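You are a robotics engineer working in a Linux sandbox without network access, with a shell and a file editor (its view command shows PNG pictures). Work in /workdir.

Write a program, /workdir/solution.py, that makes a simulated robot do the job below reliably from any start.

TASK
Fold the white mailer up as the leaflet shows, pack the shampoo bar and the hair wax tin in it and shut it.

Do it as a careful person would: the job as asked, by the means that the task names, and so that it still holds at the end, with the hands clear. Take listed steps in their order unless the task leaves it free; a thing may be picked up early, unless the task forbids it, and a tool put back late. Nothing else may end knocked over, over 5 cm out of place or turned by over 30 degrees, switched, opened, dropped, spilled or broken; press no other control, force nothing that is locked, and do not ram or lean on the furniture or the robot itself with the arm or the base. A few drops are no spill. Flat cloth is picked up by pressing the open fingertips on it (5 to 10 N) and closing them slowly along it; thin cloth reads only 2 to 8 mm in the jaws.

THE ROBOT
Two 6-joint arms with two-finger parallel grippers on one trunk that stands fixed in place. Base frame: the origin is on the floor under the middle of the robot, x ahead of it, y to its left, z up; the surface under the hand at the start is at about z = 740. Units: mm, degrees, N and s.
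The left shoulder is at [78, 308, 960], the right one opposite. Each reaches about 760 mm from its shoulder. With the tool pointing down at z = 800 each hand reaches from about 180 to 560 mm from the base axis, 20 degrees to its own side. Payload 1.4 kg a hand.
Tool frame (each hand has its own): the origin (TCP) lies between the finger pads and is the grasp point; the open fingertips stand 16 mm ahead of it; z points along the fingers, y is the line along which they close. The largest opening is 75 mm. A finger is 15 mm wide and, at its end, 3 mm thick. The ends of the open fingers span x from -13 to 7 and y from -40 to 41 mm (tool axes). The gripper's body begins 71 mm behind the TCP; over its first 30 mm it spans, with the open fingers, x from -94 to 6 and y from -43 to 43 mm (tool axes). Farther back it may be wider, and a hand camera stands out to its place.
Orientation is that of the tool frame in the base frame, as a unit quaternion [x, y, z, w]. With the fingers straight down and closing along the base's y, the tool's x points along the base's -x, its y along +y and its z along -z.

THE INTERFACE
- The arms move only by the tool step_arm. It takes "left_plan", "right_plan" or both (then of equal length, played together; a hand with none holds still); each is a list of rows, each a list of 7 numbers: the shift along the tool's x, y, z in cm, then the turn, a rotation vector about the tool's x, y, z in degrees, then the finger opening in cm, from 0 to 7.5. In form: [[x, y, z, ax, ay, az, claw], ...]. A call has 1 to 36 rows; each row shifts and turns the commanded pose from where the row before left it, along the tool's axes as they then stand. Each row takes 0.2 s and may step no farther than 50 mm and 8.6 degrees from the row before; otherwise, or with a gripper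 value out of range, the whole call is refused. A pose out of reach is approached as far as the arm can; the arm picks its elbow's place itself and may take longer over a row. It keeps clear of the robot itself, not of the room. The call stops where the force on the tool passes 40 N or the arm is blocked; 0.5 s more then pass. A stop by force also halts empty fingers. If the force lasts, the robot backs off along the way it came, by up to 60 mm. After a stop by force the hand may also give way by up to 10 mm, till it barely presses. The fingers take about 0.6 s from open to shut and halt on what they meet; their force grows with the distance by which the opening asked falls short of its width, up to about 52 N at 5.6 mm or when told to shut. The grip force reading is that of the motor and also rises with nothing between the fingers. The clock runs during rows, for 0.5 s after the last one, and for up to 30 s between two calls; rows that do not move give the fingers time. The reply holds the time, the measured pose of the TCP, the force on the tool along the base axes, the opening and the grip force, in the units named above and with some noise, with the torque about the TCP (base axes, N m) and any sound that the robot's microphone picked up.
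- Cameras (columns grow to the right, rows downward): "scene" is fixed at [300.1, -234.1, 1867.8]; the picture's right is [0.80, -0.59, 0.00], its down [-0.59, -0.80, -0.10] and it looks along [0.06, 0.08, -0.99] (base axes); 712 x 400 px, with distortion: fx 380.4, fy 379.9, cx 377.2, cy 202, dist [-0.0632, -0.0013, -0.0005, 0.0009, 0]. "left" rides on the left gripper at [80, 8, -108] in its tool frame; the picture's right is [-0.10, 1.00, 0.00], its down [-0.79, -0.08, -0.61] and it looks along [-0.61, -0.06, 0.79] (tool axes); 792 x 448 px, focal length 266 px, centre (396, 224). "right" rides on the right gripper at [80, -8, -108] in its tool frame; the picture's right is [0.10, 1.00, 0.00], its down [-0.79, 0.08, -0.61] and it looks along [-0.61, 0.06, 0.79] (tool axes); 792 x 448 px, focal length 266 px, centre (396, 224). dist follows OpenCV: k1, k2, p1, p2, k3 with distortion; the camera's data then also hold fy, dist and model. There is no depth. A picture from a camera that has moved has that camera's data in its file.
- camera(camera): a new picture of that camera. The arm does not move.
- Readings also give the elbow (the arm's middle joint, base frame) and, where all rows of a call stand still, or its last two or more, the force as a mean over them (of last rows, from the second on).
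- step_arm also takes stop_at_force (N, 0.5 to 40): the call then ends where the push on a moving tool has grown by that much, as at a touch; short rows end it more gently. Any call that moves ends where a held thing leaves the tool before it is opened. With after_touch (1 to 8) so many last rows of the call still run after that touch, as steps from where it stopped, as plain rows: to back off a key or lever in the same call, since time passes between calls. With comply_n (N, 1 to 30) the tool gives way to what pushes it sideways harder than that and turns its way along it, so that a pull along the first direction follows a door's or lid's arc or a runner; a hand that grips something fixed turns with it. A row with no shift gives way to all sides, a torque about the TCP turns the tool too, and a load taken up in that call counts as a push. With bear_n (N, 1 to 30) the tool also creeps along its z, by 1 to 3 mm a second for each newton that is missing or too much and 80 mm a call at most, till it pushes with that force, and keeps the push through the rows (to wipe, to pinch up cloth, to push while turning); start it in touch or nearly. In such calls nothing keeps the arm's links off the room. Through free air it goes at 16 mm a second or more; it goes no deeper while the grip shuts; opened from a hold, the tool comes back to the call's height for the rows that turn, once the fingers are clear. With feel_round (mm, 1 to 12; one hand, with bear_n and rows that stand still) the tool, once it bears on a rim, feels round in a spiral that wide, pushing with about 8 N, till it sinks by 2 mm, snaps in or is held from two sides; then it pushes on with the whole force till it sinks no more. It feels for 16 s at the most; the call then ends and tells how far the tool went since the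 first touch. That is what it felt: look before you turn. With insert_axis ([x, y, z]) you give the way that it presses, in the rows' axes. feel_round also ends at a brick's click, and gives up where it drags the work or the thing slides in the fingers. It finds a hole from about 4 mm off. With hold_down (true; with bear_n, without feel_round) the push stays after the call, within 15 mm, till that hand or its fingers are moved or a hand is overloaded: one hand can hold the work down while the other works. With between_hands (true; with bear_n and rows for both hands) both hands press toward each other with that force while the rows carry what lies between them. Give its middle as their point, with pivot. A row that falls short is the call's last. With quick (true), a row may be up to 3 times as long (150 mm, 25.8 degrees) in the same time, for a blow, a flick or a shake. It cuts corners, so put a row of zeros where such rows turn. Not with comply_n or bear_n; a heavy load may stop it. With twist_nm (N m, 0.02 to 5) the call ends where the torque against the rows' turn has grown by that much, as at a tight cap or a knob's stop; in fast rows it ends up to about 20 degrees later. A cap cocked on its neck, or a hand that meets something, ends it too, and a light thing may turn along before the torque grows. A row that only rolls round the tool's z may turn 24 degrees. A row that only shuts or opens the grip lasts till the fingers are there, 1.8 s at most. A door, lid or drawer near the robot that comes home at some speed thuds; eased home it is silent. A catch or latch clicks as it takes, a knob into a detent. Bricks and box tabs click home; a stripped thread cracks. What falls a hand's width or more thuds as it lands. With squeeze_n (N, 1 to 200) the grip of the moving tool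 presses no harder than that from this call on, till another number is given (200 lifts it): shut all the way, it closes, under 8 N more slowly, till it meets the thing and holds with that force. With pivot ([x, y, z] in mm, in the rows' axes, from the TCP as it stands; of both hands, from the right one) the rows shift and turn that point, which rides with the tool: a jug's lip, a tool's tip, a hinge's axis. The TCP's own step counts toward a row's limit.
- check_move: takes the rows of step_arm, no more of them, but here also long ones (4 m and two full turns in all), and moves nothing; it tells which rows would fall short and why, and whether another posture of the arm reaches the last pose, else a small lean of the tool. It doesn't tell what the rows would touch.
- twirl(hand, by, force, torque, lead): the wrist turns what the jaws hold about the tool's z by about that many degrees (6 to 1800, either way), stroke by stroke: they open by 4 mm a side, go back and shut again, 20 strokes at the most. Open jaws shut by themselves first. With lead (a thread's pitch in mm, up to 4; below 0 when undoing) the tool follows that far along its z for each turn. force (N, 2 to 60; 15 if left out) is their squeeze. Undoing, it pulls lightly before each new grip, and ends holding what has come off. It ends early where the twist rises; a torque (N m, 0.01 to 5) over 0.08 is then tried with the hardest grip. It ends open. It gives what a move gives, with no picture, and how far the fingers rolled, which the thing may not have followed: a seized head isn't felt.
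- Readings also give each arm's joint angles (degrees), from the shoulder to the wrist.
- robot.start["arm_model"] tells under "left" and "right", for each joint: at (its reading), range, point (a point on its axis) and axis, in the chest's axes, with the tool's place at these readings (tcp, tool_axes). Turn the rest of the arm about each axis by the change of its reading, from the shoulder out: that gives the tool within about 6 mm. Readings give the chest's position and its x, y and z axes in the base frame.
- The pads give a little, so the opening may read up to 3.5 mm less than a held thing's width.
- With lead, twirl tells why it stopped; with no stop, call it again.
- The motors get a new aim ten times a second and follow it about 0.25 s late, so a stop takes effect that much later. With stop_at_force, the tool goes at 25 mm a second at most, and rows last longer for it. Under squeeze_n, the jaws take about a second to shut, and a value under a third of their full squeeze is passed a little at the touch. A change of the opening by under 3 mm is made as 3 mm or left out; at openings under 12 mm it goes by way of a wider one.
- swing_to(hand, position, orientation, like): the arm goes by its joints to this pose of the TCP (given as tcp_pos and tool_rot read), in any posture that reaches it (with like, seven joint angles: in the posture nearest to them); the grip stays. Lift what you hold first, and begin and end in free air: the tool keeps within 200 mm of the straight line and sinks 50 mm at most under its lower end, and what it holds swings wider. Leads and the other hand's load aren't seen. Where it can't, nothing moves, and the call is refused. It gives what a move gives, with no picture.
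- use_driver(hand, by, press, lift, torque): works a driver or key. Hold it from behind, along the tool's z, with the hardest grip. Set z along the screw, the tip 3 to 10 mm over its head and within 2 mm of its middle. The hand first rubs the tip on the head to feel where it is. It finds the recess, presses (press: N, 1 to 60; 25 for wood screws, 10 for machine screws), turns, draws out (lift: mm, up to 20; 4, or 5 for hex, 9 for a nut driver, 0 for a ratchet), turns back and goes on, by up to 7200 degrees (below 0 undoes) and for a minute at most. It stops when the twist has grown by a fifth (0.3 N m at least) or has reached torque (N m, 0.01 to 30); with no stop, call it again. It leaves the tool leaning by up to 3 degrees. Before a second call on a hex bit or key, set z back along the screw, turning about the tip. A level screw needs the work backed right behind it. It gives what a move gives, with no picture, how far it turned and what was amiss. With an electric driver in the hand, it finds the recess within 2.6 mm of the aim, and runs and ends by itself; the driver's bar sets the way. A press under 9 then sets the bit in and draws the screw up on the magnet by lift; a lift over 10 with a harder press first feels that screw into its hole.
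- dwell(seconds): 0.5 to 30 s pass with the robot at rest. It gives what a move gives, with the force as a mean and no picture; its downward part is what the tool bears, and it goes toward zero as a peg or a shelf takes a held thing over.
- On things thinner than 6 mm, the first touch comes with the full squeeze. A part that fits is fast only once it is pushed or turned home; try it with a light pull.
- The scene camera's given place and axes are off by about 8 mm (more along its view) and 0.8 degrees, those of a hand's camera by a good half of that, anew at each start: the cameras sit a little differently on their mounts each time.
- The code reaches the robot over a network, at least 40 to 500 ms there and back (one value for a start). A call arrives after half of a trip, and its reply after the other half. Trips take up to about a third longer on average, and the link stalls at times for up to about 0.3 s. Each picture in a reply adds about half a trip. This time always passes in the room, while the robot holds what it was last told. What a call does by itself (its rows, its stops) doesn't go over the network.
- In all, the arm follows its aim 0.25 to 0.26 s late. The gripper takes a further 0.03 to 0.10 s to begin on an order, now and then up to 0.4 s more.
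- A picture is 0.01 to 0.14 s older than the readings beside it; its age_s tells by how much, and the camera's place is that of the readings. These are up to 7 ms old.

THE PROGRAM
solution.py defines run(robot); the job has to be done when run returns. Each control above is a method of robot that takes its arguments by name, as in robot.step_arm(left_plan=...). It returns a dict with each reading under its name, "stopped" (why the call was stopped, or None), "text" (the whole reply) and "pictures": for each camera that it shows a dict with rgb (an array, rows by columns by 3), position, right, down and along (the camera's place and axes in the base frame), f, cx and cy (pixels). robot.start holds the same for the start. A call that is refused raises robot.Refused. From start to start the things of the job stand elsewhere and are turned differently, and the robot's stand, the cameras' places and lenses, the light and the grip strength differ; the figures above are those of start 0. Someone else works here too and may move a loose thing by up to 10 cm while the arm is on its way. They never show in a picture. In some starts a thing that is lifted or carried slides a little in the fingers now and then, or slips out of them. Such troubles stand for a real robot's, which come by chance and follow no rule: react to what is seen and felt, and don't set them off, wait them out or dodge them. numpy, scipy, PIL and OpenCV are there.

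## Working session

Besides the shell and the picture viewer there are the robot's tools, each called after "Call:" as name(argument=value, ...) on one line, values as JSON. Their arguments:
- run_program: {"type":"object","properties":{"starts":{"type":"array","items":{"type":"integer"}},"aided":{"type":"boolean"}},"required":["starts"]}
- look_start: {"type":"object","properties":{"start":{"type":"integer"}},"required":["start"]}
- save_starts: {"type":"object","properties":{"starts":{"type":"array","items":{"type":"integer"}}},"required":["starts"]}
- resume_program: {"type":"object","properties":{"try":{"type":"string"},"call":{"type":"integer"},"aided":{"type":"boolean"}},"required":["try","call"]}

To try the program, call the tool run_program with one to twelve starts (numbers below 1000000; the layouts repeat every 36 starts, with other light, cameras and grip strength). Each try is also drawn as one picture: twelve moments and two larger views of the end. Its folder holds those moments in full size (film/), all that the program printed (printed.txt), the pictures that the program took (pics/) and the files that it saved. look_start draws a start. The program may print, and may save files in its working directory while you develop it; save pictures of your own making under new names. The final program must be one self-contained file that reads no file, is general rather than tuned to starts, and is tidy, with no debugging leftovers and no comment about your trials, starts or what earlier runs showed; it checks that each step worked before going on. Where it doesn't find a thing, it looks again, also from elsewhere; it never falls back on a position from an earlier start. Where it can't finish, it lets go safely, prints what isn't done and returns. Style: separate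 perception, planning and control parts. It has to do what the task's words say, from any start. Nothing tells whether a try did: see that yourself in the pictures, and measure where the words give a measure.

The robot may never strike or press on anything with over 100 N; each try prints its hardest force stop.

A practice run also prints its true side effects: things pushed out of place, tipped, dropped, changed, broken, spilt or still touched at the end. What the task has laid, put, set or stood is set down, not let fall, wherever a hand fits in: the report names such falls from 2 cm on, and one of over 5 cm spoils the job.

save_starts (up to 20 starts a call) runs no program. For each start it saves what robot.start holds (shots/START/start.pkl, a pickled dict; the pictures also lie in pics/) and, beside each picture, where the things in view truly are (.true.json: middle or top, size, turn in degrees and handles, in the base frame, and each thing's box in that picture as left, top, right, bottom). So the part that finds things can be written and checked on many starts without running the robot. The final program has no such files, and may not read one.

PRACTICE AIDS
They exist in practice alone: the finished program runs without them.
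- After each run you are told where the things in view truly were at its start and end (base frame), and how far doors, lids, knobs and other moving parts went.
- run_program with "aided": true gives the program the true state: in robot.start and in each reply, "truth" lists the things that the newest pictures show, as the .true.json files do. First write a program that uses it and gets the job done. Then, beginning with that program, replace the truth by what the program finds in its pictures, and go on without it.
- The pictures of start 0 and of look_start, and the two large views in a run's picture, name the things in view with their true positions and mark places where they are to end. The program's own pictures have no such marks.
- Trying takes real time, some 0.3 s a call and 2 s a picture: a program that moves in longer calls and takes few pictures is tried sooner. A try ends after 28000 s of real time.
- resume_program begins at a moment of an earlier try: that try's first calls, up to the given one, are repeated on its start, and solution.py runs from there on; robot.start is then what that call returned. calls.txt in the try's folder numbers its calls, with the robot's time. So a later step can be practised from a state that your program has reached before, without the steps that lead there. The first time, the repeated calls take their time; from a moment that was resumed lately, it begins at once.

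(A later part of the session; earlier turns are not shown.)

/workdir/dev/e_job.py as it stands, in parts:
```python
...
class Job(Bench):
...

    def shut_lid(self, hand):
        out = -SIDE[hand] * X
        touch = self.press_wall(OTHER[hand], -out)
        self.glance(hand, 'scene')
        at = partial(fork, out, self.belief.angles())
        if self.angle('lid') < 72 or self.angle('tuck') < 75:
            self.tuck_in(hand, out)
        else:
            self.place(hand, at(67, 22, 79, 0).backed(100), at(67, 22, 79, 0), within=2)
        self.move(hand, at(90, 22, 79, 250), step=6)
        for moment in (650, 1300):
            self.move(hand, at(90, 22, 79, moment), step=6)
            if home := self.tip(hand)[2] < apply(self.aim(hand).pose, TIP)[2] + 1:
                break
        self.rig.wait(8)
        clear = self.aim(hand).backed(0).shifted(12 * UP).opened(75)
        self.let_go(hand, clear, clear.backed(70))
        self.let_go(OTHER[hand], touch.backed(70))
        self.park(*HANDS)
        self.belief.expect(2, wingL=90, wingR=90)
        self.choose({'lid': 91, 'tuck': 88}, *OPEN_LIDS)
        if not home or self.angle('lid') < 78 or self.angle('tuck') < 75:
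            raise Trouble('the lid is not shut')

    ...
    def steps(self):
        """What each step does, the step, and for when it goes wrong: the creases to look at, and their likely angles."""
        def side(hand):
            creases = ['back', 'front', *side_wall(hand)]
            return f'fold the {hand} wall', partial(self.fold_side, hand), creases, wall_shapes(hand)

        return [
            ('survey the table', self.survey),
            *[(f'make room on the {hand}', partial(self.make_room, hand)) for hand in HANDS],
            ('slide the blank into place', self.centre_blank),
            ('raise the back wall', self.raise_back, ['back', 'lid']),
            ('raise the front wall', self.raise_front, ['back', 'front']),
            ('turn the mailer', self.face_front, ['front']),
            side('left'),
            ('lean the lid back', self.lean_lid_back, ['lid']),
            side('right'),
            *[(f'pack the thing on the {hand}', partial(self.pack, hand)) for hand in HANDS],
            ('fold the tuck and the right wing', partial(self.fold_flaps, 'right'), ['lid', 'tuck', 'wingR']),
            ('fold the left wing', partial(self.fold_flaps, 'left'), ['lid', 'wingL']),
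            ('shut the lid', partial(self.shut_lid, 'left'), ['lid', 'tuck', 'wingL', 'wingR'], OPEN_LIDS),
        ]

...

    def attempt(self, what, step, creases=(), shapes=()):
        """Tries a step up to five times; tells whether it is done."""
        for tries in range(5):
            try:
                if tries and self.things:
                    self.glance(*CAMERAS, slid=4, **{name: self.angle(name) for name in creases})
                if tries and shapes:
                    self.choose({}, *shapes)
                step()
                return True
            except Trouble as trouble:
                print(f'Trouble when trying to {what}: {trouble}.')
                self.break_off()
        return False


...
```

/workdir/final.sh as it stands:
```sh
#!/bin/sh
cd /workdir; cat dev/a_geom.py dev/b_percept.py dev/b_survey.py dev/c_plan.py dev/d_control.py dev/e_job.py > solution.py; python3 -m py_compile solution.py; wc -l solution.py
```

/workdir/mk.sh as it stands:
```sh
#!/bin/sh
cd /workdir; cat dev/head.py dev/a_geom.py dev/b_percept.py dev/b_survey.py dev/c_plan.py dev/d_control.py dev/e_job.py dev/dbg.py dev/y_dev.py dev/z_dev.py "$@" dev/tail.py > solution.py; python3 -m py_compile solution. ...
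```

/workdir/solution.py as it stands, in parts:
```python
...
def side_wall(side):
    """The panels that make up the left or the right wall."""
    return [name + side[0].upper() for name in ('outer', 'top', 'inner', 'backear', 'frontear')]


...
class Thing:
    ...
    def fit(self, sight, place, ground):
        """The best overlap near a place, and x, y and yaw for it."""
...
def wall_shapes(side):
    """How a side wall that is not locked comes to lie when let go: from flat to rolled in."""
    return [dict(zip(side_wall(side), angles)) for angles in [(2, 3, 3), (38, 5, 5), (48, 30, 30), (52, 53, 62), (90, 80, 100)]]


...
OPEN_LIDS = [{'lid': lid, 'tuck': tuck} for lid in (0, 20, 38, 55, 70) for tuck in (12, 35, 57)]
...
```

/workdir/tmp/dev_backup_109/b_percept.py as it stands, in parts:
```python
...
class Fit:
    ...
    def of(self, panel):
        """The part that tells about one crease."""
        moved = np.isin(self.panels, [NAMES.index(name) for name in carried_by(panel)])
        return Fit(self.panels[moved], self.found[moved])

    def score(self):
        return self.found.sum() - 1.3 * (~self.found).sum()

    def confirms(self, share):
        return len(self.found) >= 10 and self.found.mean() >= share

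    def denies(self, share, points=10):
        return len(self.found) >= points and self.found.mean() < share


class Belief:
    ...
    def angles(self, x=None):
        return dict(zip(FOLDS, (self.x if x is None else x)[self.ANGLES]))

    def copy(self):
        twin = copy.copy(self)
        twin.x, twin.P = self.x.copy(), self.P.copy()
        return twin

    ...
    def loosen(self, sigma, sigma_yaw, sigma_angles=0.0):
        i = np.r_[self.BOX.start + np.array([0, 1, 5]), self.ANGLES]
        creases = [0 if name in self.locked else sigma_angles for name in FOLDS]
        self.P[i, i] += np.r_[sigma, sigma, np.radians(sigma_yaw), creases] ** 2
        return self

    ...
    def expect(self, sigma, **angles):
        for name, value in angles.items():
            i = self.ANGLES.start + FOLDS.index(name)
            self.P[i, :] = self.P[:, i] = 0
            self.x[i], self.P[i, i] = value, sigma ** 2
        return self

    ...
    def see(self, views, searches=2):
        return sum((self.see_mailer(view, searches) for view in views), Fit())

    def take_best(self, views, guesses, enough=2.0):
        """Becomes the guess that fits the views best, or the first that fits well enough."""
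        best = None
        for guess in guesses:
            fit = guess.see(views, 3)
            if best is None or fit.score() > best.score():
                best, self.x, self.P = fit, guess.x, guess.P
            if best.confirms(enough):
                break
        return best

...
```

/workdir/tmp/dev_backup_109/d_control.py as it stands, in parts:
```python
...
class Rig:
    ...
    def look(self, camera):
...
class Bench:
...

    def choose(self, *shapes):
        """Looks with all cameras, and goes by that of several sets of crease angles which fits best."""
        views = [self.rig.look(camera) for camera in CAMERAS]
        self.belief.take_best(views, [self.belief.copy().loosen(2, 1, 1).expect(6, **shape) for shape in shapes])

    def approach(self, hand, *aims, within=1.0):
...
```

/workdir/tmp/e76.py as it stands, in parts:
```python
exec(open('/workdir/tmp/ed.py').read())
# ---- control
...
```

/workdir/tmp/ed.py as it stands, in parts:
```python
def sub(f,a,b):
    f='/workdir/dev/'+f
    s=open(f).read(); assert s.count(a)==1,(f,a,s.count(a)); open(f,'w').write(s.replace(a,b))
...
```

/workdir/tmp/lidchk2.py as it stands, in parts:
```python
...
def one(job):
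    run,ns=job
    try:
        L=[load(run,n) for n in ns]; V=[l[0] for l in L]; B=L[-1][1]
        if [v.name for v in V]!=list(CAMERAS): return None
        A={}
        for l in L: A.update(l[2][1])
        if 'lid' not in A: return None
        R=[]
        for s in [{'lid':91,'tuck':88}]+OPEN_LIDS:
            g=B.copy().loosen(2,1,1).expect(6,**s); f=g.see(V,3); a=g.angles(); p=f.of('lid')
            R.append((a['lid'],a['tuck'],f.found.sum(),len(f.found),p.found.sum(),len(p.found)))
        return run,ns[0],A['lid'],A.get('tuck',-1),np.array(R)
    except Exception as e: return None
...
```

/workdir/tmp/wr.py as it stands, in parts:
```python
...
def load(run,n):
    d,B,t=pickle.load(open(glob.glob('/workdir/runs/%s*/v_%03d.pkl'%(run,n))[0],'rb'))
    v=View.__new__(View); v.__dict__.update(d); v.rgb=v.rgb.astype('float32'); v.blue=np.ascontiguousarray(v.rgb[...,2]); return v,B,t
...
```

```bash
cd /workdir && python3 - <<'E'
exec(open('/workdir/tmp/ed.py').read())
sub('b_percept.py','''    def score(self):
        return self.found.sum() - 1.3 * (~self.found).sum()
''','''    def score(self):
        return self.found.sum() - 1.3 * (~self.found).sum()

    def rank(self, plain):
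        """Orders fits by their score, but those last which deny a crease that has to be plain to see."""
        return not any(self.of(panel).denies(0.7) for panel in plain), self.score()
''')
sub('b_percept.py','def take_best(self, views, guesses, enough=2.0):','def take_best(self, views, guesses, enough=2.0, plain=()):')
sub('b_percept.py','if best is None or fit.score() > best.score():','if best is None or fit.rank(plain) > best.rank(plain):')
sub('d_control.py','''    def choose(self, *shapes):''','''    def choose(self, *shapes, plain=()):''')
sub('d_control.py','''        self.belief.take_best(views, [self.belief.copy().loosen(2, 1, 1).expect(6, **shape) for shape in shapes])
''','''        guesses = [self.belief.copy().loosen(2, 1, 1).expect(6, **shape) for shape in shapes]
        self.belief.take_best(views, guesses, plain=plain)
''')
sub('e_job.py','''    def shut_lid(self, hand):
''','''    def look_at_lid(self):
        """Finds out whether the lid is shut, or how far it stands open."""
        self.choose({}, {'lid': 91, 'tuck': 88}, *OPEN_LIDS, plain=['lid'])

    def shut_lid(self, hand):
''')
sub('e_job.py','''        self.choose({'lid': 91, 'tuck': 88}, *OPEN_LIDS)
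''','''        self.look_at_lid()
''')
sub('e_job.py','''the creases to look at, and their likely angles."""''','''the creases to look at, and a closer look."""''')
sub('e_job.py','''            creases = ['back', 'front', *side_wall(hand)]
            return f'fold the {hand} wall', partial(self.fold_side, hand), creases, wall_shapes(hand)
''','''            creases, look = ['back', 'front', *side_wall(hand)], partial(self.choose, {}, *wall_shapes(hand))
            return f'fold the {hand} wall', partial(self.fold_side, hand), creases, look
''')
sub('e_job.py',"['lid', 'tuck', 'wingL', 'wingR'], OPEN_LIDS),","['lid', 'tuck', 'wingL', 'wingR'], self.look_at_lid),")
sub('e_job.py','creases=(), shapes=()):','creases=(), look=None):')
sub('e_job.py','''                if tries and shapes:
                    self.choose({}, *shapes)
''','''                if tries and look:
                    look()
''')
E
./mk.sh; cp solution.py tmp/dry/solution.py
sed -i "s/for s in \[{'lid':91,'tuck':88}\]+OPEN_LIDS:/for s in [{'lid':91,'tuck':88}]+OPEN_LIDS+[{}]:/" tmp/lidchk2.py; OMP_NUM_THREADS=1 python3 tmp/lidchk2.py; python3 - <<'E'
import pickle,numpy as np
R=pickle.load(open('/workdir/tmp/lids.pkl','rb'))
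np.set_printoptions(precision=0,suppress=True,linewidth=200)
for run,n,l,t,r in R:
    s=r[:,2]-1.3*(r[:,3]-r[:,2]); ok=~((r[:,5]>=10)&(r[:,4]<0.7*r[:,5])); new=r[(s+1e4*ok).argmax()]; old=r[s.argmax()]
    if abs(new[0]-l)>8 or abs(old[0]-l)>8 or not ok.any(): print(run,n,l,t,'old',old,'new',new)
E
awk '{print $1,$2,substr($4,1,1)}' runs/109_start243/calls.txt | awk '$1>405 && $1<500' | tr '\n' ';'; echo; ls runs/109_start243/pics/*.png | sed 's/.*\///; s/.png//' | sort -n | awk -F_ '$1>430 && $1<540' | tr '\n' ' '
```

```text
119
088_start140 542 80.8 97.2 old [ 93.  88. 426. 501. 101. 102.] new [ 93.  88. 426. 501. 101. 102.]
088_start141 557 27.8 54.7 old [ 65.  35.  40. 385.  30. 201.] new [ 65.  35.  40. 385.  30. 201.]
088_start141 568 27.8 54.7 old [ 62.  57.  47. 415.  33. 224.] new [ 62.  57.  47. 415.  33. 224.]
088_start141 579 27.8 54.7 old [ 61.  57.  42. 402.  28. 215.] new [ 61.  57.  42. 402.  28. 215.]
088_start141 590 27.8 54.7 old [ 55.   4.  58. 428.  35. 161.] new [ 55.   4.  58. 428.  35. 161.]
088_start141 601 27.8 54.7 old [ 58.  57.  47. 401.  32. 204.] new [ 58.  57.  47. 401.  32. 204.]
406 911.4 c;407 913.2 s;408 913.7 c;409 915.3 s;410 915.7 c;411 918.2 s;412 918.6 c;413 921.2 s;414 921.7 c;415 923.5 s;416 925.4 s;417 927.7 s;418 929.5 s;419 931.1 s;420 936.1 s;421 936.5 c;422 937.2 c;423 937.9 c;424 943.1 s;425 946.7 s;426 948.9 s;427 954.5 s;428 957.0 s;429 957.5 c;430 958.2 c;431 959.0 c;432 959.8 c;433 964.6 s;434 965.0 c;435 966.7 s;436 968.5 s;437 971.8 s;438 976.1 s;439 976.5 c;440 977.1 c;441 981.8 s;442 982.1 c;443 983.7 s;444 985.7 s;445 987.6 s;446 992.2 s;447 1000.2 d;448 1002.3 s;449 1004.2 s;450 1006.2 s;451 1006.7 c;452 1007.3 c;453 1011.5 s;454 1015.7 s;455 1017.3 s;456 1019.1 s;457 1021.4 s;458 1023.9 s;459 1026.5 s;460 1028.1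 s;461 1029.6 s;462 1031.4 s;463 1033.2 s;464 1035.5 s;465 1039.4 s;466 1041.5 s;467 1043.1 s;468 1043.6 c;469 1044.2 c;470 1045.0 c;471 1051.9 s;472 1052.2 c;473 1053.9 s;474 1055.6 s;475 1057.5 s;476 1061.7 s;477 1062.3 c;478 1063.0 c;479 1067.6 s;480 1068.1 c;481 1069.7 s;482 1071.7 s;483 1073.0 s;484 1074.9 s;485 1079.5 s;486 1081.1 d;487 1083.3 s;488 1085.3 s;489 1087.3 s;490 1087.8 c;491 1088.4 c;492 1093.0 s;493 1094.3 s;494 1096.4 s;495 1099.8 s;496 1107.7 d;497 1110.3 s;498 1112.5 s;499 1112.9 c;
436_scene 437_right 438_left 444_scene 445_left 446_right 447_left 449_right 451_right 453_right 455_right 462_scene 463_left 464_right 470_scene 471_left 472_right 473_right 475_left 480_right 481_scene 483_right 492_right 493_scene 509_scene 510_left 511_right 513_left 518_right 519_scene 521_right 531_right 532_scene 
```

```bash
cd /workdir && grep -n -E "^5[34][0-9] |DONE|TROUBLE" runs/088_start140/log.txt | tail -9 | cut -c1-140; tail -1 runs/088_start140/log.txt; grep -E "TROUBLE" runs/088_start141/log.txt | head -3; cat > solution.py <<'E'
def run(robot):
    print('\n'.join(l for l in robot.start['text'].split('\n') if 'reach' in l or 'joint angles' in l or 'tcp' in l))
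E
```

```text
467:533 t974 follow:1426 l[33 -47 70] d[3 4 4] F[1 1 2] w48 | 
468:534 t975 shut_lid:2084 l[35 -47 66] d[5 6 10] F[-2 -1 9] w48 | lid=81
469:535 t976 shut_lid:2085 l[34 -48 63] d[4 4 8] F[-3 -2 9] w48 | 
470:537 t987 let_go:1399 l[32 -48 70] d[2 5 3] F[1 1 -2] w48 | 
471:538 t989 let_go:1400 l[-24 -69 95] d[1 0 0] F[3 1 -2] w48 | 
472:539 t993 let_go:1399 r[78 7 78] d[-0 -1 2] F[1 -1 -3] w0 | bar[401 -41 753 176 0]
473:540 t995 let_go:1400 r[111 -29 116] d[1 -2 -0] F[-2 2 -0] w0 | 
474:541 t998 shut_lid:2089 l[-335 -102 180] d[-0 -2 -0] F[0 3 -1] w73 r[344 -48 180] d[0 -0 -0] F[0 -3 -1] w75 | 
475:DONE 998.3 B[405 -1 -94] topR=90/94 topL=90/94 innerR=90/85 innerL=90/86 tuck=88/97 lid=92/81
bar[401 -41 753 176 0] tin[413 25 752 44 0] topR=94 topL=94 outerR=90 wingR=89 outerL=90 wingL=89 innerR=85 innerL=86 tuck=97 lid=81 front=89 back=90
#### TROUBLE 559 Trouble('the lid is not shut')
#### TROUBLE 570 Trouble('the mailer does not look as it should')
#### TROUBLE 581 Trouble('the mailer does not look as it should')
```

Call:
resume_program(try="109_start243", call=453, aided=true)

```text
start 243: the program ran to its end; ended at 1012 s after 0 calls; force stops 0; side effects: order box front is still touched; picture: runs/111_start243/film.png
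truly, at the start (base frame, mm): white mailer middle [559.0, -45.0, 741.0], turned 83.0 degrees; shampoo bar middle [530.0, 269.0, 750.0], turned -105.0 degrees; white mailer inside top [555.0, -45.0, 743.0], turned 83.0 degrees; hair wax tin middle [461.0, -325.0, 749.0], turned 76.0 degrees
truly, at the end (base frame, mm): white mailer middle [402.0, -3.0, 742.0], turned -91.0 degrees; shampoo bar middle [408.0, -36.0, 753.0], turned 179.0 degrees; white mailer inside top [406.0, -3.0, 743.0], turned -91.0 degrees; hair wax tin middle [399.0, 31.0, 752.0], turned 76.0 degrees; white mailer right lid wing middle [458.0, -98.0, 852.0], turned to -1.2 degrees (shut 90.0, open 0.0); white mailer front wall middle [351.0, -2.0, 772.0], turned to 89.6 degrees (shut 90.0, open 0.0); white mailer left front ear middle [374.0, 78.0, 771.0], turned to 89.4 degrees (shut 90.0, open 0.0); white mailer left inner wall middle [403.0, 74.0, 772.0], turned to 85.3 degrees (shut 90.0, open 0.0); white mailer left wall top middle [403.0, 77.0, 802.0], turned to 94.0 degrees (shut 90.0, open 0.0); white mailer left outer wall middle [403.0, 81.0, 772.0], turned to 89.6 degrees (shut 90.0, open 0.0); white mailer right wall top middle [401.0, -83.0, 802.0], turned to 94.1 degrees (shut 90.0, open 0.0); white mailer left back ear middle [432.0, 77.0, 771.0], turned to 89.4 degrees (shut 90.0, open 0.0); white mailer right outer wall middle [401.0, -86.0, 772.0], turned to 89.6 degrees (shut 90.0, open 0.0); white mailer right back ear middle [431.0, -83.0, 771.0], turned to 89.5 degrees (shut 90.0, open 0.0); white mailer right inner wall middle [402.0, -79.0, 772.0], turned to 85.2 degrees (shut 90.0, open 0.0); white mailer right front ear middle [372.0, -83.0, 771.0], turned to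 89.4 degrees (shut 90.0, open 0.0)
truly, parts that move: white mailer left lid wing turns from 90 (shut) to 0 (open) degrees: 0 at the start, 0 to 0.6 on the way, 0.6 at the end; white mailer left inner wall turns from 90 (shut) to 0 (open) degrees: -0 at the start, -0 to 113.5 on the way, 85.3 at the end; white mailer left back ear turns from 90 (shut) to 0 (open) degrees: 0 at the start, -25.5 to 161.6 on the way, 89.4 at the end; white mailer left wall top turns from 90 (shut) to 0 (open) degrees: -0 at the start, -0 to 98.3 on the way, 94 at the end; white mailer left outer wall turns from 90 (shut) to 0 (open) degrees: -0 at the start, -0 to 90.5 on the way, 89.6 at the end; white mailer right lid wing turns from 90 (shut) to 0 (open) degrees: 0 at the start, -1.5 to 0 on the way, -1.2 at the end; white mailer right back ear turns from 90 (shut) to 0 (open) degrees: 0 at the start, -25.5 to 167.9 on the way, 89.5 at the end; white mailer lid turns from 90 (shut) to 0 (open) degrees: -0 at the start, -20.5 to 30.9 on the way, -4.1 at the end
left_tcp_pos: [349.1, 47.7, 779.2]
left_joint angles: [32.6, 29.8, 0.0, 119.5, 11.2, 58.9, -51.0]
right_tcp_pos: [426.7, -117.3, 853.9]
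right_joint angles: [15.7, 36.6, 0.0, 155.6, -86.5, 48.8, -83.9]
right hand out of reach, approached as far as the arm can: row 6 (row 6: joint 4 at its end (1 is at the shoulder); short by 13.0 mm and 5.0 degrees)
```

```bash
cd /workdir && ./final.sh
```

```text
2243 solution.py
```

```bash
cd /workdir && cp solution.py tmp/final_112.py && rm -rf tmp/dev_backup_112 && cp -r dev tmp/dev_backup_112; md5sum solution.py; diff tmp/final_109.py solution.py; awk 'length>130' solution.py | wc -l; python3 -m pyflakes solution.py 2>&1 | head -5
```

```text
e58448eeb8d61308cb8d186f8e2bf959  solution.py
488a489,492
>     def rank(self, plain):
>         """Orders fits by their score, but those last which deny a crease that has to be plain to see."""
>         return not any(self.of(panel).denies(0.7) for panel in plain), self.score()
> 
695c699
<     def take_best(self, views, guesses, enough=2.0):
---
>     def take_best(self, views, guesses, enough=2.0, plain=()):
700c704
<             if best is None or fit.score() > best.score():
---
>             if best is None or fit.rank(plain) > best.rank(plain):
1411c1415
<     def choose(self, *shapes):
---
>     def choose(self, *shapes, plain=()):
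1414c1418,1419
<         self.belief.take_best(views, [self.belief.copy().loosen(2, 1, 1).expect(6, **shape) for shape in shapes])
---
>         guesses = [self.belief.copy().loosen(2, 1, 1).expect(6, **shape) for shape in shapes]
>         self.belief.take_best(views, guesses, plain=plain)
2152a2158,2161
>     def look_at_lid(self):
>         """Finds out whether the lid is shut, or how far it stands open."""
>         self.choose({}, {'lid': 91, 'tuck': 88}, *OPEN_LIDS, plain=['lid'])
> 
2173c2182
<         self.choose({'lid': 91, 'tuck': 88}, *OPEN_LIDS)
---
>         self.look_at_lid()
2180c2189
<         """What each step does, the step, and for when it goes wrong: the creases to look at, and their likely angles."""
---
>         """What each step does, the step, and for when it goes wrong: the creases to look at, and a closer look."""
2182,2183c2191,2192
<             creases = ['back', 'front', *side_wall(hand)]
<             return f'fold the {hand} wall', partial(self.fold_side, hand), creases, wall_shapes(hand)
---
>             creases, look = ['back', 'front', *side_wall(hand)], partial(self.choose, {}, *wall_shapes(hand))
>             return f'fold the {hand} wall', partial(self.fold_side, hand), creases, look
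2198c2207
<             ('shut the lid', partial(self.shut_lid, 'left'), ['lid', 'tuck', 'wingL', 'wingR'], OPEN_LIDS),
---
>             ('shut the lid', partial(self.shut_lid, 'left'), ['lid', 'tuck', 'wingL', 'wingR'], self.look_at_lid),
2211c2220
<     def attempt(self, what, step, creases=(), shapes=()):
---
>     def attempt(self, what, step, creases=(), look=None):
2217,2218c2226,2227
<                 if tries and shapes:
<                     self.choose({}, *shapes)
---
>                 if tries and look:
>                     look()
0
python3.13: No module named pyflakes
```

Call:
run_program(starts=[246,247,248,249,250,251,252,253,254,255,256,257])

```text
start 246: the program ran to its end; ended at 1044 s after 579 calls; force stops 0; side effects: none; picture: runs/112_start246/film.png
truly, at the start (base frame, mm): white mailer middle [441.0, -21.0, 741.0], turned 136.0 degrees; shampoo bar middle [308.0, 391.0, 750.0], turned -159.0 degrees; white mailer inside top [438.0, -24.0, 743.0], turned 136.0 degrees; hair wax tin middle [443.0, -283.0, 749.0], turned 4.0 degrees; white mailer right lid wing middle [260.0, -72.0, 741.0], turned to 0.0 degrees (shut 90.0, open 0.0); white mailer right inner wall middle [311.0, 105.0, 741.0], turned to -0.0 degrees (shut 90.0, open 0.0); white mailer right wall top middle [334.0, 82.0, 741.0], turned to -0.0 degrees (shut 90.0, open 0.0); white mailer right back ear middle [311.0, -7.0, 741.0], turned to 0.0 degrees (shut 90.0, open 0.0); white mailer lid middle [327.0, -137.0, 741.0], turned to -0.0 degrees (shut 90.0, open 0.0); white mailer right outer wall middle [359.0, 59.0, 741.0], turned to -0.0 degrees (shut 90.0, open 0.0); white mailer tuck flap middle [274.0, -192.0, 741.0], turned to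 -0.0 degrees (shut 90.0, open 0.0); white mailer back wall middle [383.0, -80.0, 741.0], turned to -0.0 degrees (shut 90.0, open 0.0); white mailer right front ear middle [423.0, 108.0, 741.0], turned to -0.0 degrees (shut 90.0, open 0.0); white mailer left lid wing middle [395.0, -203.0, 741.0], turned to 0.0 degrees (shut 90.0, open 0.0); white mailer left back ear middle [458.0, -150.0, 741.0], turned to 0.0 degrees (shut 90.0, open 0.0); white mailer front wall middle [497.0, 38.0, 741.0], turned to 0.0 degrees (shut 90.0, open 0.0)
truly, at the end (base frame, mm): white mailer left wall top middle [412.0, 87.0, 802.0], turned to 94.1 degrees (shut 90.0, open 0.0); white mailer right wall top middle [415.0, -73.0, 802.0], turned to 94.1 degrees (shut 90.0, open 0.0); white mailer left outer wall middle [412.0, 91.0, 772.0], turned to 89.6 degrees (shut 90.0, open 0.0); white mailer right outer wall middle [415.0, -76.0, 772.0], turned to 89.6 degrees (shut 90.0, open 0.0); white mailer left inner wall middle [412.0, 83.0, 772.0], turned to 85.2 degrees (shut 90.0, open 0.0); white mailer left lid wing middle [414.0, 79.0, 778.0], turned to 89.0 degrees (shut 90.0, open 0.0); white mailer right inner wall middle [415.0, -69.0, 772.0], turned to 85.2 degrees (shut 90.0, open 0.0); white mailer right lid wing middle [417.0, -65.0, 778.0], turned to 89.0 degrees (shut 90.0, open 0.0); white mailer lid middle [414.0, 7.0, 800.0], turned to 91.5 degrees (shut 90.0, open 0.0); white mailer front wall middle [362.0, 6.0, 772.0], turned to 89.3 degrees (shut 90.0, open 0.0); white mailer back wall middle [465.0, 8.0, 772.0], turned to 91.1 degrees (shut 90.0, open 0.0)
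truly, parts that move: white mailer right lid wing turns from 90 (shut) to 0 (open) degrees: 0 at the start, 0 to 148.4 on the way, 89 at the end; white mailer right inner wall turns from 90 (shut) to 0 (open) degrees: -0 at the start, -0 to 109.6 on the way, 85.2 at the end; white mailer right wall top turns from 90 (shut) to 0 (open) degrees: -0 at the start, -0 to 99.2 on the way, 94.1 at the end; white mailer right back ear turns from 90 (shut) to 0 (open) degrees: 0 at the start, -20.7 to 168.3 on the way, 90.1 at the end; white mailer lid turns from 90 (shut) to 0 (open) degrees: -0 at the start, -22.1 to 91.5 on the way, 91.5 at the end; white mailer right outer wall turns from 90 (shut) to 0 (open) degrees: -0 at the start, -0 to 90.5 on the way, 89.6 at the end; white mailer tuck flap turns from 90 (shut) to 0 (open) degrees: -0 at the start, -1.3 to 115.3 on the way, 88.1 at the end; white mailer back wall turns from 90 (shut) to 0 (open) degrees: -0 at the start, -0 to 143.8 on the way, 91.1 at the end
The mailer is folded, packed and shut.

start 247: the program ran to its end; ended at 1055 s after 599 calls; force stops 0; side effects: none; picture: runs/112_start247/film.png
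truly, at the start (base frame, mm): white mailer middle [338.0, 152.0, 741.0], turned -131.0 degrees; shampoo bar middle [404.0, 411.0, 750.0], turned 132.0 degrees; white mailer inside top [341.0, 149.0, 743.0], turned -131.0 degrees; hair wax tin middle [399.0, -132.0, 749.0], turned 10.0 degrees; white mailer right wall top middle [242.0, 40.0, 741.0], turned to -0.0 degrees (shut 90.0, open 0.0); white mailer right outer wall middle [264.0, 65.0, 741.0], turned to -0.0 degrees (shut 90.0, open 0.0); white mailer right inner wall middle [220.0, 15.0, 741.0], turned to -0.0 degrees (shut 90.0, open 0.0); white mailer right back ear middle [332.0, 21.0, 741.0], turned to 0.0 degrees (shut 90.0, open 0.0); white mailer right front ear middle [210.0, 126.0, 741.0], turned to -0.0 degrees (shut 90.0, open 0.0); white mailer right lid wing middle [400.0, -26.0, 741.0], turned to 0.0 degrees (shut 90.0, open 0.0); white mailer back wall middle [400.0, 98.0, 741.0], turned to -0.0 degrees (shut 90.0, open 0.0); white mailer lid middle [461.0, 46.0, 741.0], turned to -0.0 degrees (shut 90.0, open 0.0); white mailer front wall middle [276.0, 205.0, 741.0], turned to 0.0 degrees (shut 90.0, open 0.0); white mailer tuck flap middle [519.0, -4.0, 741.0], turned to -0.0 degrees (shut 90.0, open 0.0); white mailer left back ear middle [466.0, 177.0, 741.0], turned to 0.0 degrees (shut 90.0, open 0.0); white mailer left outer wall middle [412.0, 238.0, 741.0], turned to -0.0 degrees (shut 90.0, open 0.0)
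truly, at the end (base frame, mm): white mailer middle [418.0, 6.0, 741.0], turned -89.0 degrees; white mailer left wall top middle [417.0, 87.0, 802.0], turned to 93.5 degrees (shut 90.0, open 0.0); white mailer right wall top middle [419.0, -74.0, 802.0], turned to 94.1 degrees (shut 90.0, open 0.0); white mailer left outer wall middle [417.0, 90.0, 772.0], turned to 89.6 degrees (shut 90.0, open 0.0); white mailer right outer wall middle [419.0, -77.0, 772.0], turned to 89.6 degrees (shut 90.0, open 0.0); white mailer left inner wall middle [417.0, 83.0, 772.0], turned to 85.8 degrees (shut 90.0, open 0.0); white mailer left lid wing middle [418.0, 78.0, 778.0], turned to 90.6 degrees (shut 90.0, open 0.0); white mailer right inner wall middle [419.0, -70.0, 772.0], turned to 85.2 degrees (shut 90.0, open 0.0); white mailer right lid wing middle [420.0, -65.0, 778.0], turned to 91.1 degrees (shut 90.0, open 0.0); white mailer lid middle [418.0, 6.0, 800.0], turned to 91.5 degrees (shut 90.0, open 0.0); white mailer front wall middle [366.0, 6.0, 772.0], turned to 89.3 degrees (shut 90.0, open 0.0); white mailer back wall middle [469.0, 7.0, 772.0], turned to 91.1 degrees (shut 90.0, open 0.0)
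truly, parts that move: white mailer right wall top turns from 90 (shut) to 0 (open) degrees: -0 at the start, -0 to 98.8 on the way, 94.1 at the end; white mailer right outer wall turns from 90 (shut) to 0 (open) degrees: -0 at the start, -0 to 90.5 on the way, 89.6 at the end; white mailer right inner wall turns from 90 (shut) to 0 (open) degrees: -0 at the start, -0 to 108.9 on the way, 85.2 at the end; white mailer right back ear turns from 90 (shut) to 0 (open) degrees: 0 at the start, -20.4 to 172 on the way, 90.4 at the end; white mailer right front ear turns from 90 (shut) to 0 (open) degrees: -0 at the start, -20 to 165.7 on the way, 89.9 at the end; white mailer right lid wing turns from 90 (shut) to 0 (open) degrees: 0 at the start, -0.7 to 154 on the way, 91.1 at the end; white mailer back wall turns from 90 (shut) to 0 (open) degrees: -0 at the start, -0 to 143.8 on the way, 91.1 at the end; white mailer lid turns from 90 (shut) to 0 (open) degrees: -0 at the start, -22.2 to 91.5 on the way, 91.5 at the end
The mailer is folded, packed and shut.

start 248: the program ran to its end; ended at 1013 s after 590 calls; force stops 0; side effects: none; picture: runs/112_start248/film.png
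truly, at the start (base frame, mm): white mailer middle [401.0, 131.0, 741.0], turned -74.0 degrees; shampoo bar middle [530.0, 534.0, 750.0], turned -167.0 degrees; white mailer inside top [405.0, 132.0, 743.0], turned -74.0 degrees; hair wax tin middle [529.0, -151.0, 749.0], turned 48.0 degrees; white mailer left front ear middle [296.0, 208.0, 741.0], turned to -0.0 degrees (shut 90.0, open 0.0); white mailer left outer wall middle [370.0, 241.0, 741.0], turned to -0.0 degrees (shut 90.0, open 0.0); white mailer left wall top middle [361.0, 274.0, 741.0], turned to -0.0 degrees (shut 90.0, open 0.0); white mailer left inner wall middle [352.0, 305.0, 741.0], turned to -0.0 degrees (shut 90.0, open 0.0); white mailer front wall middle [322.0, 109.0, 741.0], turned to 0.0 degrees (shut 90.0, open 0.0); white mailer left back ear middle [451.0, 252.0, 741.0], turned to 0.0 degrees (shut 90.0, open 0.0); white mailer back wall middle [480.0, 153.0, 741.0], turned to -0.0 degrees (shut 90.0, open 0.0); white mailer left lid wing middle [532.0, 266.0, 741.0], turned to 0.0 degrees (shut 90.0, open 0.0); white mailer right front ear middle [351.0, 11.0, 741.0], turned to -0.0 degrees (shut 90.0, open 0.0); white mailer right outer wall middle [432.0, 21.0, 741.0], turned to -0.0 degrees (shut 90.0, open 0.0); white mailer lid middle [557.0, 175.0, 741.0], turned to -0.0 degrees (shut 90.0, open 0.0); white mailer right back ear middle [506.0, 54.0, 741.0], turned to 0.0 degrees (shut 90.0, open 0.0)
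truly, at the end (base frame, mm): white mailer right wall top middle [421.0, -87.0, 802.0], turned to 93.8 degrees (shut 90.0, open 0.0); white mailer left wall top middle [422.0, 74.0, 802.0], turned to 94.4 degrees (shut 90.0, open 0.0); white mailer right outer wall middle [421.0, -90.0, 772.0], turned to 89.6 degrees (shut 90.0, open 0.0); white mailer right inner wall middle [421.0, -83.0, 772.0], turned to 85.5 degrees (shut 90.0, open 0.0); white mailer right lid wing middle [422.0, -79.0, 778.0], turned to 89.1 degrees (shut 90.0, open 0.0); white mailer left outer wall middle [422.0, 77.0, 772.0], turned to 89.6 degrees (shut 90.0, open 0.0); white mailer left inner wall middle [422.0, 70.0, 772.0], turned to 84.9 degrees (shut 90.0, open 0.0); white mailer left lid wing middle [424.0, 66.0, 778.0], turned to 89.0 degrees (shut 90.0, open 0.0); white mailer lid middle [422.0, -7.0, 800.0], turned to 91.4 degrees (shut 90.0, open 0.0); white mailer front wall middle [370.0, -6.0, 772.0], turned to 89.3 degrees (shut 90.0, open 0.0); white mailer back wall middle [473.0, -7.0, 772.0], turned to 91.1 degrees (shut 90.0, open 0.0)
truly, parts that move: white mailer left front ear turns from 90 (shut) to 0 (open) degrees: -0 at the start, -16.3 to 166 on the way, 89.5 at the end; white mailer left outer wall turns from 90 (shut) to 0 (open) degrees: -0 at the start, -0 to 90.5 on the way, 89.6 at the end; white mailer left wall top turns from 90 (shut) to 0 (open) degrees: -0 at the start, -0 to 95.1 on the way, 94.4 at the end; white mailer left inner wall turns from 90 (shut) to 0 (open) degrees: -0 at the start, -0 to 116.2 on the way, 84.9 at the end; white mailer front wall turns from 90 (shut) to 0 (open) degrees: 0 at the start, 0 to 142.3 on the way, 89.3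 at the end; white mailer left back ear turns from 90 (shut) to 0 (open) degrees: 0 at the start, -13.8 to 172 on the way, 89.5 at the end; white mailer back wall turns from 90 (shut) to 0 (open) degrees: -0 at the start, -0 to 141.5 on the way, 91.1 at the end; white mailer left lid wing turns from 90 (shut) to 0 (open) degrees: 0 at the start, -0.1 to 143.2 on the way, 89 at the end
The mailer is folded, packed and shut.

start 249: the program ran to its end; ended at 995 s after 561 calls; force stops 0; side effects: none; picture: runs/112_start249/film.png
truly, at the start (base frame, mm): white mailer middle [375.0, 95.0, 741.0], turned 150.0 degrees; shampoo bar middle [346.0, 289.0, 750.0], turned 132.0 degrees; white mailer inside top [373.0, 91.0, 743.0], turned 150.0 degrees; hair wax tin middle [345.0, -296.0, 749.0], turned 8.0 degrees; white mailer lid middle [293.0, -45.0, 741.0], turned to -0.0 degrees (shut 90.0, open 0.0); white mailer right front ear middle [327.0, 216.0, 741.0], turned to -0.0 degrees (shut 90.0, open 0.0); white mailer tuck flap middle [254.0, -112.0, 741.0], turned to -0.0 degrees (shut 90.0, open 0.0); white mailer right lid wing middle [211.0, 2.0, 741.0], turned to 0.0 degrees (shut 90.0, open 0.0); white mailer right outer wall middle [277.0, 152.0, 741.0], turned to -0.0 degrees (shut 90.0, open 0.0); white mailer front wall middle [416.0, 165.0, 741.0], turned to 0.0 degrees (shut 90.0, open 0.0); white mailer back wall middle [333.0, 24.0, 741.0], turned to -0.0 degrees (shut 90.0, open 0.0); white mailer left lid wing middle [374.0, -93.0, 741.0], turned to 0.0 degrees (shut 90.0, open 0.0); white mailer right wall top middle [247.0, 170.0, 741.0], turned to -0.0 degrees (shut 90.0, open 0.0); white mailer right inner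 wall middle [219.0, 186.0, 741.0], turned to -0.0 degrees (shut 90.0, open 0.0); white mailer right back ear middle [246.0, 77.0, 741.0], turned to 0.0 degrees (shut 90.0, open 0.0); white mailer left back ear middle [423.0, -27.0, 741.0], turned to 0.0 degrees (shut 90.0, open 0.0)
truly, at the end (base frame, mm): white mailer left wall top middle [412.0, 94.0, 802.0], turned to 93.8 degrees (shut 90.0, open 0.0); white mailer right wall top middle [415.0, -67.0, 802.0], turned to 94.1 degrees (shut 90.0, open 0.0); white mailer left outer wall middle [412.0, 97.0, 772.0], turned to 89.6 degrees (shut 90.0, open 0.0); white mailer left inner wall middle [412.0, 90.0, 772.0], turned to 85.5 degrees (shut 90.0, open 0.0); white mailer left lid wing middle [413.0, 86.0, 778.0], turned to 89.0 degrees (shut 90.0, open 0.0); white mailer right outer wall middle [415.0, -70.0, 772.0], turned to 89.6 degrees (shut 90.0, open 0.0); white mailer right inner wall middle [415.0, -63.0, 772.0], turned to 85.2 degrees (shut 90.0, open 0.0); white mailer right lid wing middle [417.0, -59.0, 778.0], turned to 89.0 degrees (shut 90.0, open 0.0); white mailer lid middle [414.0, 13.0, 800.0], turned to 91.5 degrees (shut 90.0, open 0.0); white mailer front wall middle [362.0, 12.0, 772.0], turned to 89.3 degrees (shut 90.0, open 0.0); white mailer back wall middle [464.0, 15.0, 772.0], turned to 91.1 degrees (shut 90.0, open 0.0)
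truly, parts that move: white mailer lid turns from 90 (shut) to 0 (open) degrees: -0 at the start, -21.5 to 91.5 on the way, 91.5 at the end; white mailer right front ear turns from 90 (shut) to 0 (open) degrees: -0 at the start, -14.2 to 166.9 on the way, 89.6 at the end; white mailer tuck flap turns from 90 (shut) to 0 (open) degrees: -0 at the start, -1.2 to 115.1 on the way, 88.1 at the end; white mailer right lid wing turns from 90 (shut) to 0 (open) degrees: 0 at the start, 0 to 150.5 on the way, 89 at the end; white mailer right outer wall turns from 90 (shut) to 0 (open) degrees: -0 at the start, -0 to 90.5 on the way, 89.6 at the end; white mailer front wall turns from 90 (shut) to 0 (open) degrees: 0 at the start, 0 to 141.7 on the way, 89.3 at the end; white mailer back wall turns from 90 (shut) to 0 (open) degrees: -0 at the start, -0 to 143.1 on the way, 91.1 at the end; white mailer left lid wing turns from 90 (shut) to 0 (open) degrees: 0 at the start, -1.1 to 149.3 on the way, 89 at the end
The mailer is folded, packed and shut.

start 250: the program ran to its end; ended at 1168 s after 597 calls; force stops 0; side effects: none; picture: runs/112_start250/film.png
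truly, at the start (base frame, mm): white mailer middle [372.0, -113.0, 741.0], turned -85.0 degrees; shampoo bar middle [443.0, 149.0, 750.0], turned 130.0 degrees; white mailer inside top [376.0, -113.0, 743.0], turned -85.0 degrees; hair wax tin middle [492.0, -302.0, 749.0], turned 14.0 degrees; white mailer left front ear middle [284.0, -17.0, 741.0], turned to -0.0 degrees (shut 90.0, open 0.0); white mailer left wall top middle [360.0, 34.0, 741.0], turned to -0.0 degrees (shut 90.0, open 0.0); white mailer left outer wall middle [363.0, 1.0, 741.0], turned to -0.0 degrees (shut 90.0, open 0.0); white mailer left inner wall middle [358.0, 67.0, 741.0], turned to -0.0 degrees (shut 90.0, open 0.0); white mailer front wall middle [291.0, -120.0, 741.0], turned to 0.0 degrees (shut 90.0, open 0.0); white mailer left back ear middle [444.0, -4.0, 741.0], turned to 0.0 degrees (shut 90.0, open 0.0); white mailer back wall middle [454.0, -106.0, 741.0], turned to -0.0 degrees (shut 90.0, open 0.0); white mailer right front ear middle [300.0, -222.0, 741.0], turned to -0.0 degrees (shut 90.0, open 0.0); white mailer left lid wing middle [527.0, -6.0, 741.0], turned to 0.0 degrees (shut 90.0, open 0.0); white mailer right outer wall middle [382.0, -227.0, 741.0], turned to -0.0 degrees (shut 90.0, open 0.0); white mailer lid middle [534.0, -100.0, 741.0], turned to -0.0 degrees (shut 90.0, open 0.0); white mailer right back ear middle [461.0, -209.0, 741.0], turned to 0.0 degrees (shut 90.0, open 0.0)
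truly, at the end (base frame, mm): white mailer left wall top middle [412.0, 76.0, 802.0], turned to 94.0 degrees (shut 90.0, open 0.0); white mailer right wall top middle [414.0, -84.0, 802.0], turned to 94.3 degrees (shut 90.0, open 0.0); white mailer left outer wall middle [412.0, 79.0, 772.0], turned to 89.6 degrees (shut 90.0, open 0.0); white mailer right outer wall middle [414.0, -88.0, 772.0], turned to 89.6 degrees (shut 90.0, open 0.0); white mailer left inner wall middle [412.0, 72.0, 772.0], turned to 85.3 degrees (shut 90.0, open 0.0); white mailer right inner wall middle [413.0, -80.0, 772.0], turned to 85.1 degrees (shut 90.0, open 0.0); white mailer left lid wing middle [414.0, 68.0, 778.0], turned to 89.0 degrees (shut 90.0, open 0.0); white mailer right lid wing middle [415.0, -76.0, 778.0], turned to 89.0 degrees (shut 90.0, open 0.0); white mailer lid middle [413.0, -4.0, 800.0], turned to 91.5 degrees (shut 90.0, open 0.0); white mailer front wall middle [361.0, -5.0, 772.0], turned to 89.3 degrees (shut 90.0, open 0.0); white mailer tuck flap middle [364.0, -5.0, 771.0], turned to 88.1 degrees (shut 90.0, open 0.0); white mailer back wall middle [464.0, -4.0, 772.0], turned to 91.1 degrees (shut 90.0, open 0.0)
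truly, parts that move: white mailer left front ear turns from 90 (shut) to 0 (open) degrees: -0 at the start, -17.8 to 161.4 on the way, 89.4 at the end; white mailer left wall top turns from 90 (shut) to 0 (open) degrees: -0 at the start, -0 to 96 on the way, 94 at the end; white mailer left outer wall turns from 90 (shut) to 0 (open) degrees: -0 at the start, -0 to 90.6 on the way, 89.6 at the end; white mailer left inner wall turns from 90 (shut) to 0 (open) degrees: -0 at the start, -0 to 112.3 on the way, 85.3 at the end; white mailer front wall turns from 90 (shut) to 0 (open) degrees: 0 at the start, 0 to 142.8 on the way, 89.3 at the end; white mailer left back ear turns from 90 (shut) to 0 (open) degrees: 0 at the start, -21.8 to 158.8 on the way, 89.4 at the end; white mailer back wall turns from 90 (shut) to 0 (open) degrees: -0 at the start, -0 to 144.2 on the way, 91.1 at the end; white mailer right front ear turns from 90 (shut) to 0 (open) degrees: -0 at the start, -17.8 to 165.6 on the way, 90 at the end
The mailer is folded, packed and shut.

start 251: the program ran to its end; ended at 1179 s after 564 calls; force stops 0; side effects: none; picture: runs/112_start251/film.png
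truly, at the start (base frame, mm): white mailer middle [317.0, -71.0, 741.0], turned -89.0 degrees; shampoo bar middle [358.0, 288.0, 750.0], turned 164.0 degrees; white mailer inside top [321.0, -71.0, 743.0], turned -89.0 degrees; hair wax tin middle [292.0, -452.0, 749.0], turned 54.0 degrees; white mailer left front ear middle [234.0, 30.0, 741.0], turned to -0.0 degrees (shut 90.0, open 0.0); white mailer left outer wall middle [314.0, 43.0, 741.0], turned to -0.0 degrees (shut 90.0, open 0.0); white mailer left wall top middle [313.0, 77.0, 741.0], turned to -0.0 degrees (shut 90.0, open 0.0); white mailer left inner wall middle [312.0, 110.0, 741.0], turned to -0.0 degrees (shut 90.0, open 0.0); white mailer right outer wall middle [320.0, -185.0, 741.0], turned to -0.0 degrees (shut 90.0, open 0.0); white mailer right front ear middle [239.0, -175.0, 741.0], turned to -0.0 degrees (shut 90.0, open 0.0); white mailer right wall top middle [321.0, -219.0, 741.0], turned to -0.0 degrees (shut 90.0, open 0.0); white mailer front wall middle [235.0, -73.0, 741.0], turned to 0.0 degrees (shut 90.0, open 0.0); white mailer left back ear middle [395.0, 34.0, 741.0], turned to 0.0 degrees (shut 90.0, open 0.0); white mailer right inner wall middle [322.0, -252.0, 741.0], turned to -0.0 degrees (shut 90.0, open 0.0); white mailer right back ear middle [400.0, -171.0, 741.0], turned to 0.0 degrees (shut 90.0, open 0.0); white mailer back wall middle [399.0, -69.0, 741.0], turned to -0.0 degrees (shut 90.0, open 0.0)
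truly, at the end (base frame, mm): white mailer right wall top middle [405.0, -78.0, 802.0], turned to 94.2 degrees (shut 90.0, open 0.0); white mailer left wall top middle [400.0, 82.0, 802.0], turned to 93.9 degrees (shut 90.0, open 0.0); white mailer left outer wall middle [400.0, 85.0, 772.0], turned to 89.6 degrees (shut 90.0, open 0.0); white mailer right outer wall middle [405.0, -82.0, 772.0], turned to 89.6 degrees (shut 90.0, open 0.0); white mailer left inner wall middle [400.0, 78.0, 772.0], turned to 85.4 degrees (shut 90.0, open 0.0); white mailer right inner wall middle [405.0, -74.0, 772.0], turned to 85.1 degrees (shut 90.0, open 0.0); white mailer left lid wing middle [402.0, 74.0, 778.0], turned to 89.0 degrees (shut 90.0, open 0.0); white mailer right lid wing middle [406.0, -70.0, 778.0], turned to 89.0 degrees (shut 90.0, open 0.0); white mailer lid middle [403.0, 2.0, 800.0], turned to 91.5 degrees (shut 90.0, open 0.0); white mailer front wall middle [351.0, 0.0, 772.0], turned to 89.3 degrees (shut 90.0, open 0.0); white mailer tuck flap middle [354.0, 0.0, 771.0], turned to 88.1 degrees (shut 90.0, open 0.0); white mailer back wall middle [454.0, 3.0, 772.0], turned to 91.1 degrees (shut 90.0, open 0.0)
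truly, parts that move: white mailer left front ear turns from 90 (shut) to 0 (open) degrees: -0 at the start, -12.9 to 164 on the way, 89.4 at the end; white mailer left outer wall turns from 90 (shut) to 0 (open) degrees: -0 at the start, -0 to 90.5 on the way, 89.6 at the end; white mailer left wall top turns from 90 (shut) to 0 (open) degrees: -0 at the start, -0 to 97.8 on the way, 93.9 at the end; white mailer left inner wall turns from 90 (shut) to 0 (open) degrees: -0 at the start, -0 to 114.4 on the way, 85.4 at the end; white mailer right outer wall turns from 90 (shut) to 0 (open) degrees: -0 at the start, -0 to 90.5 on the way, 89.6 at the end; white mailer right front ear turns from 90 (shut) to 0 (open) degrees: -0 at the start, -12.9 to 167 on the way, 90 at the end; white mailer right wall top turns from 90 (shut) to 0 (open) degrees: -0 at the start, -0 to 98.9 on the way, 94.2 at the end; white mailer front wall turns from 90 (shut) to 0 (open) degrees: 0 at the start, 0 to 141 on the way, 89.3 at the end
The mailer is folded, packed and shut.

start 252: the program ran to its end; ended at 1219 s after 551 calls; force stops 0; side effects: none; picture: runs/112_start252/film.png
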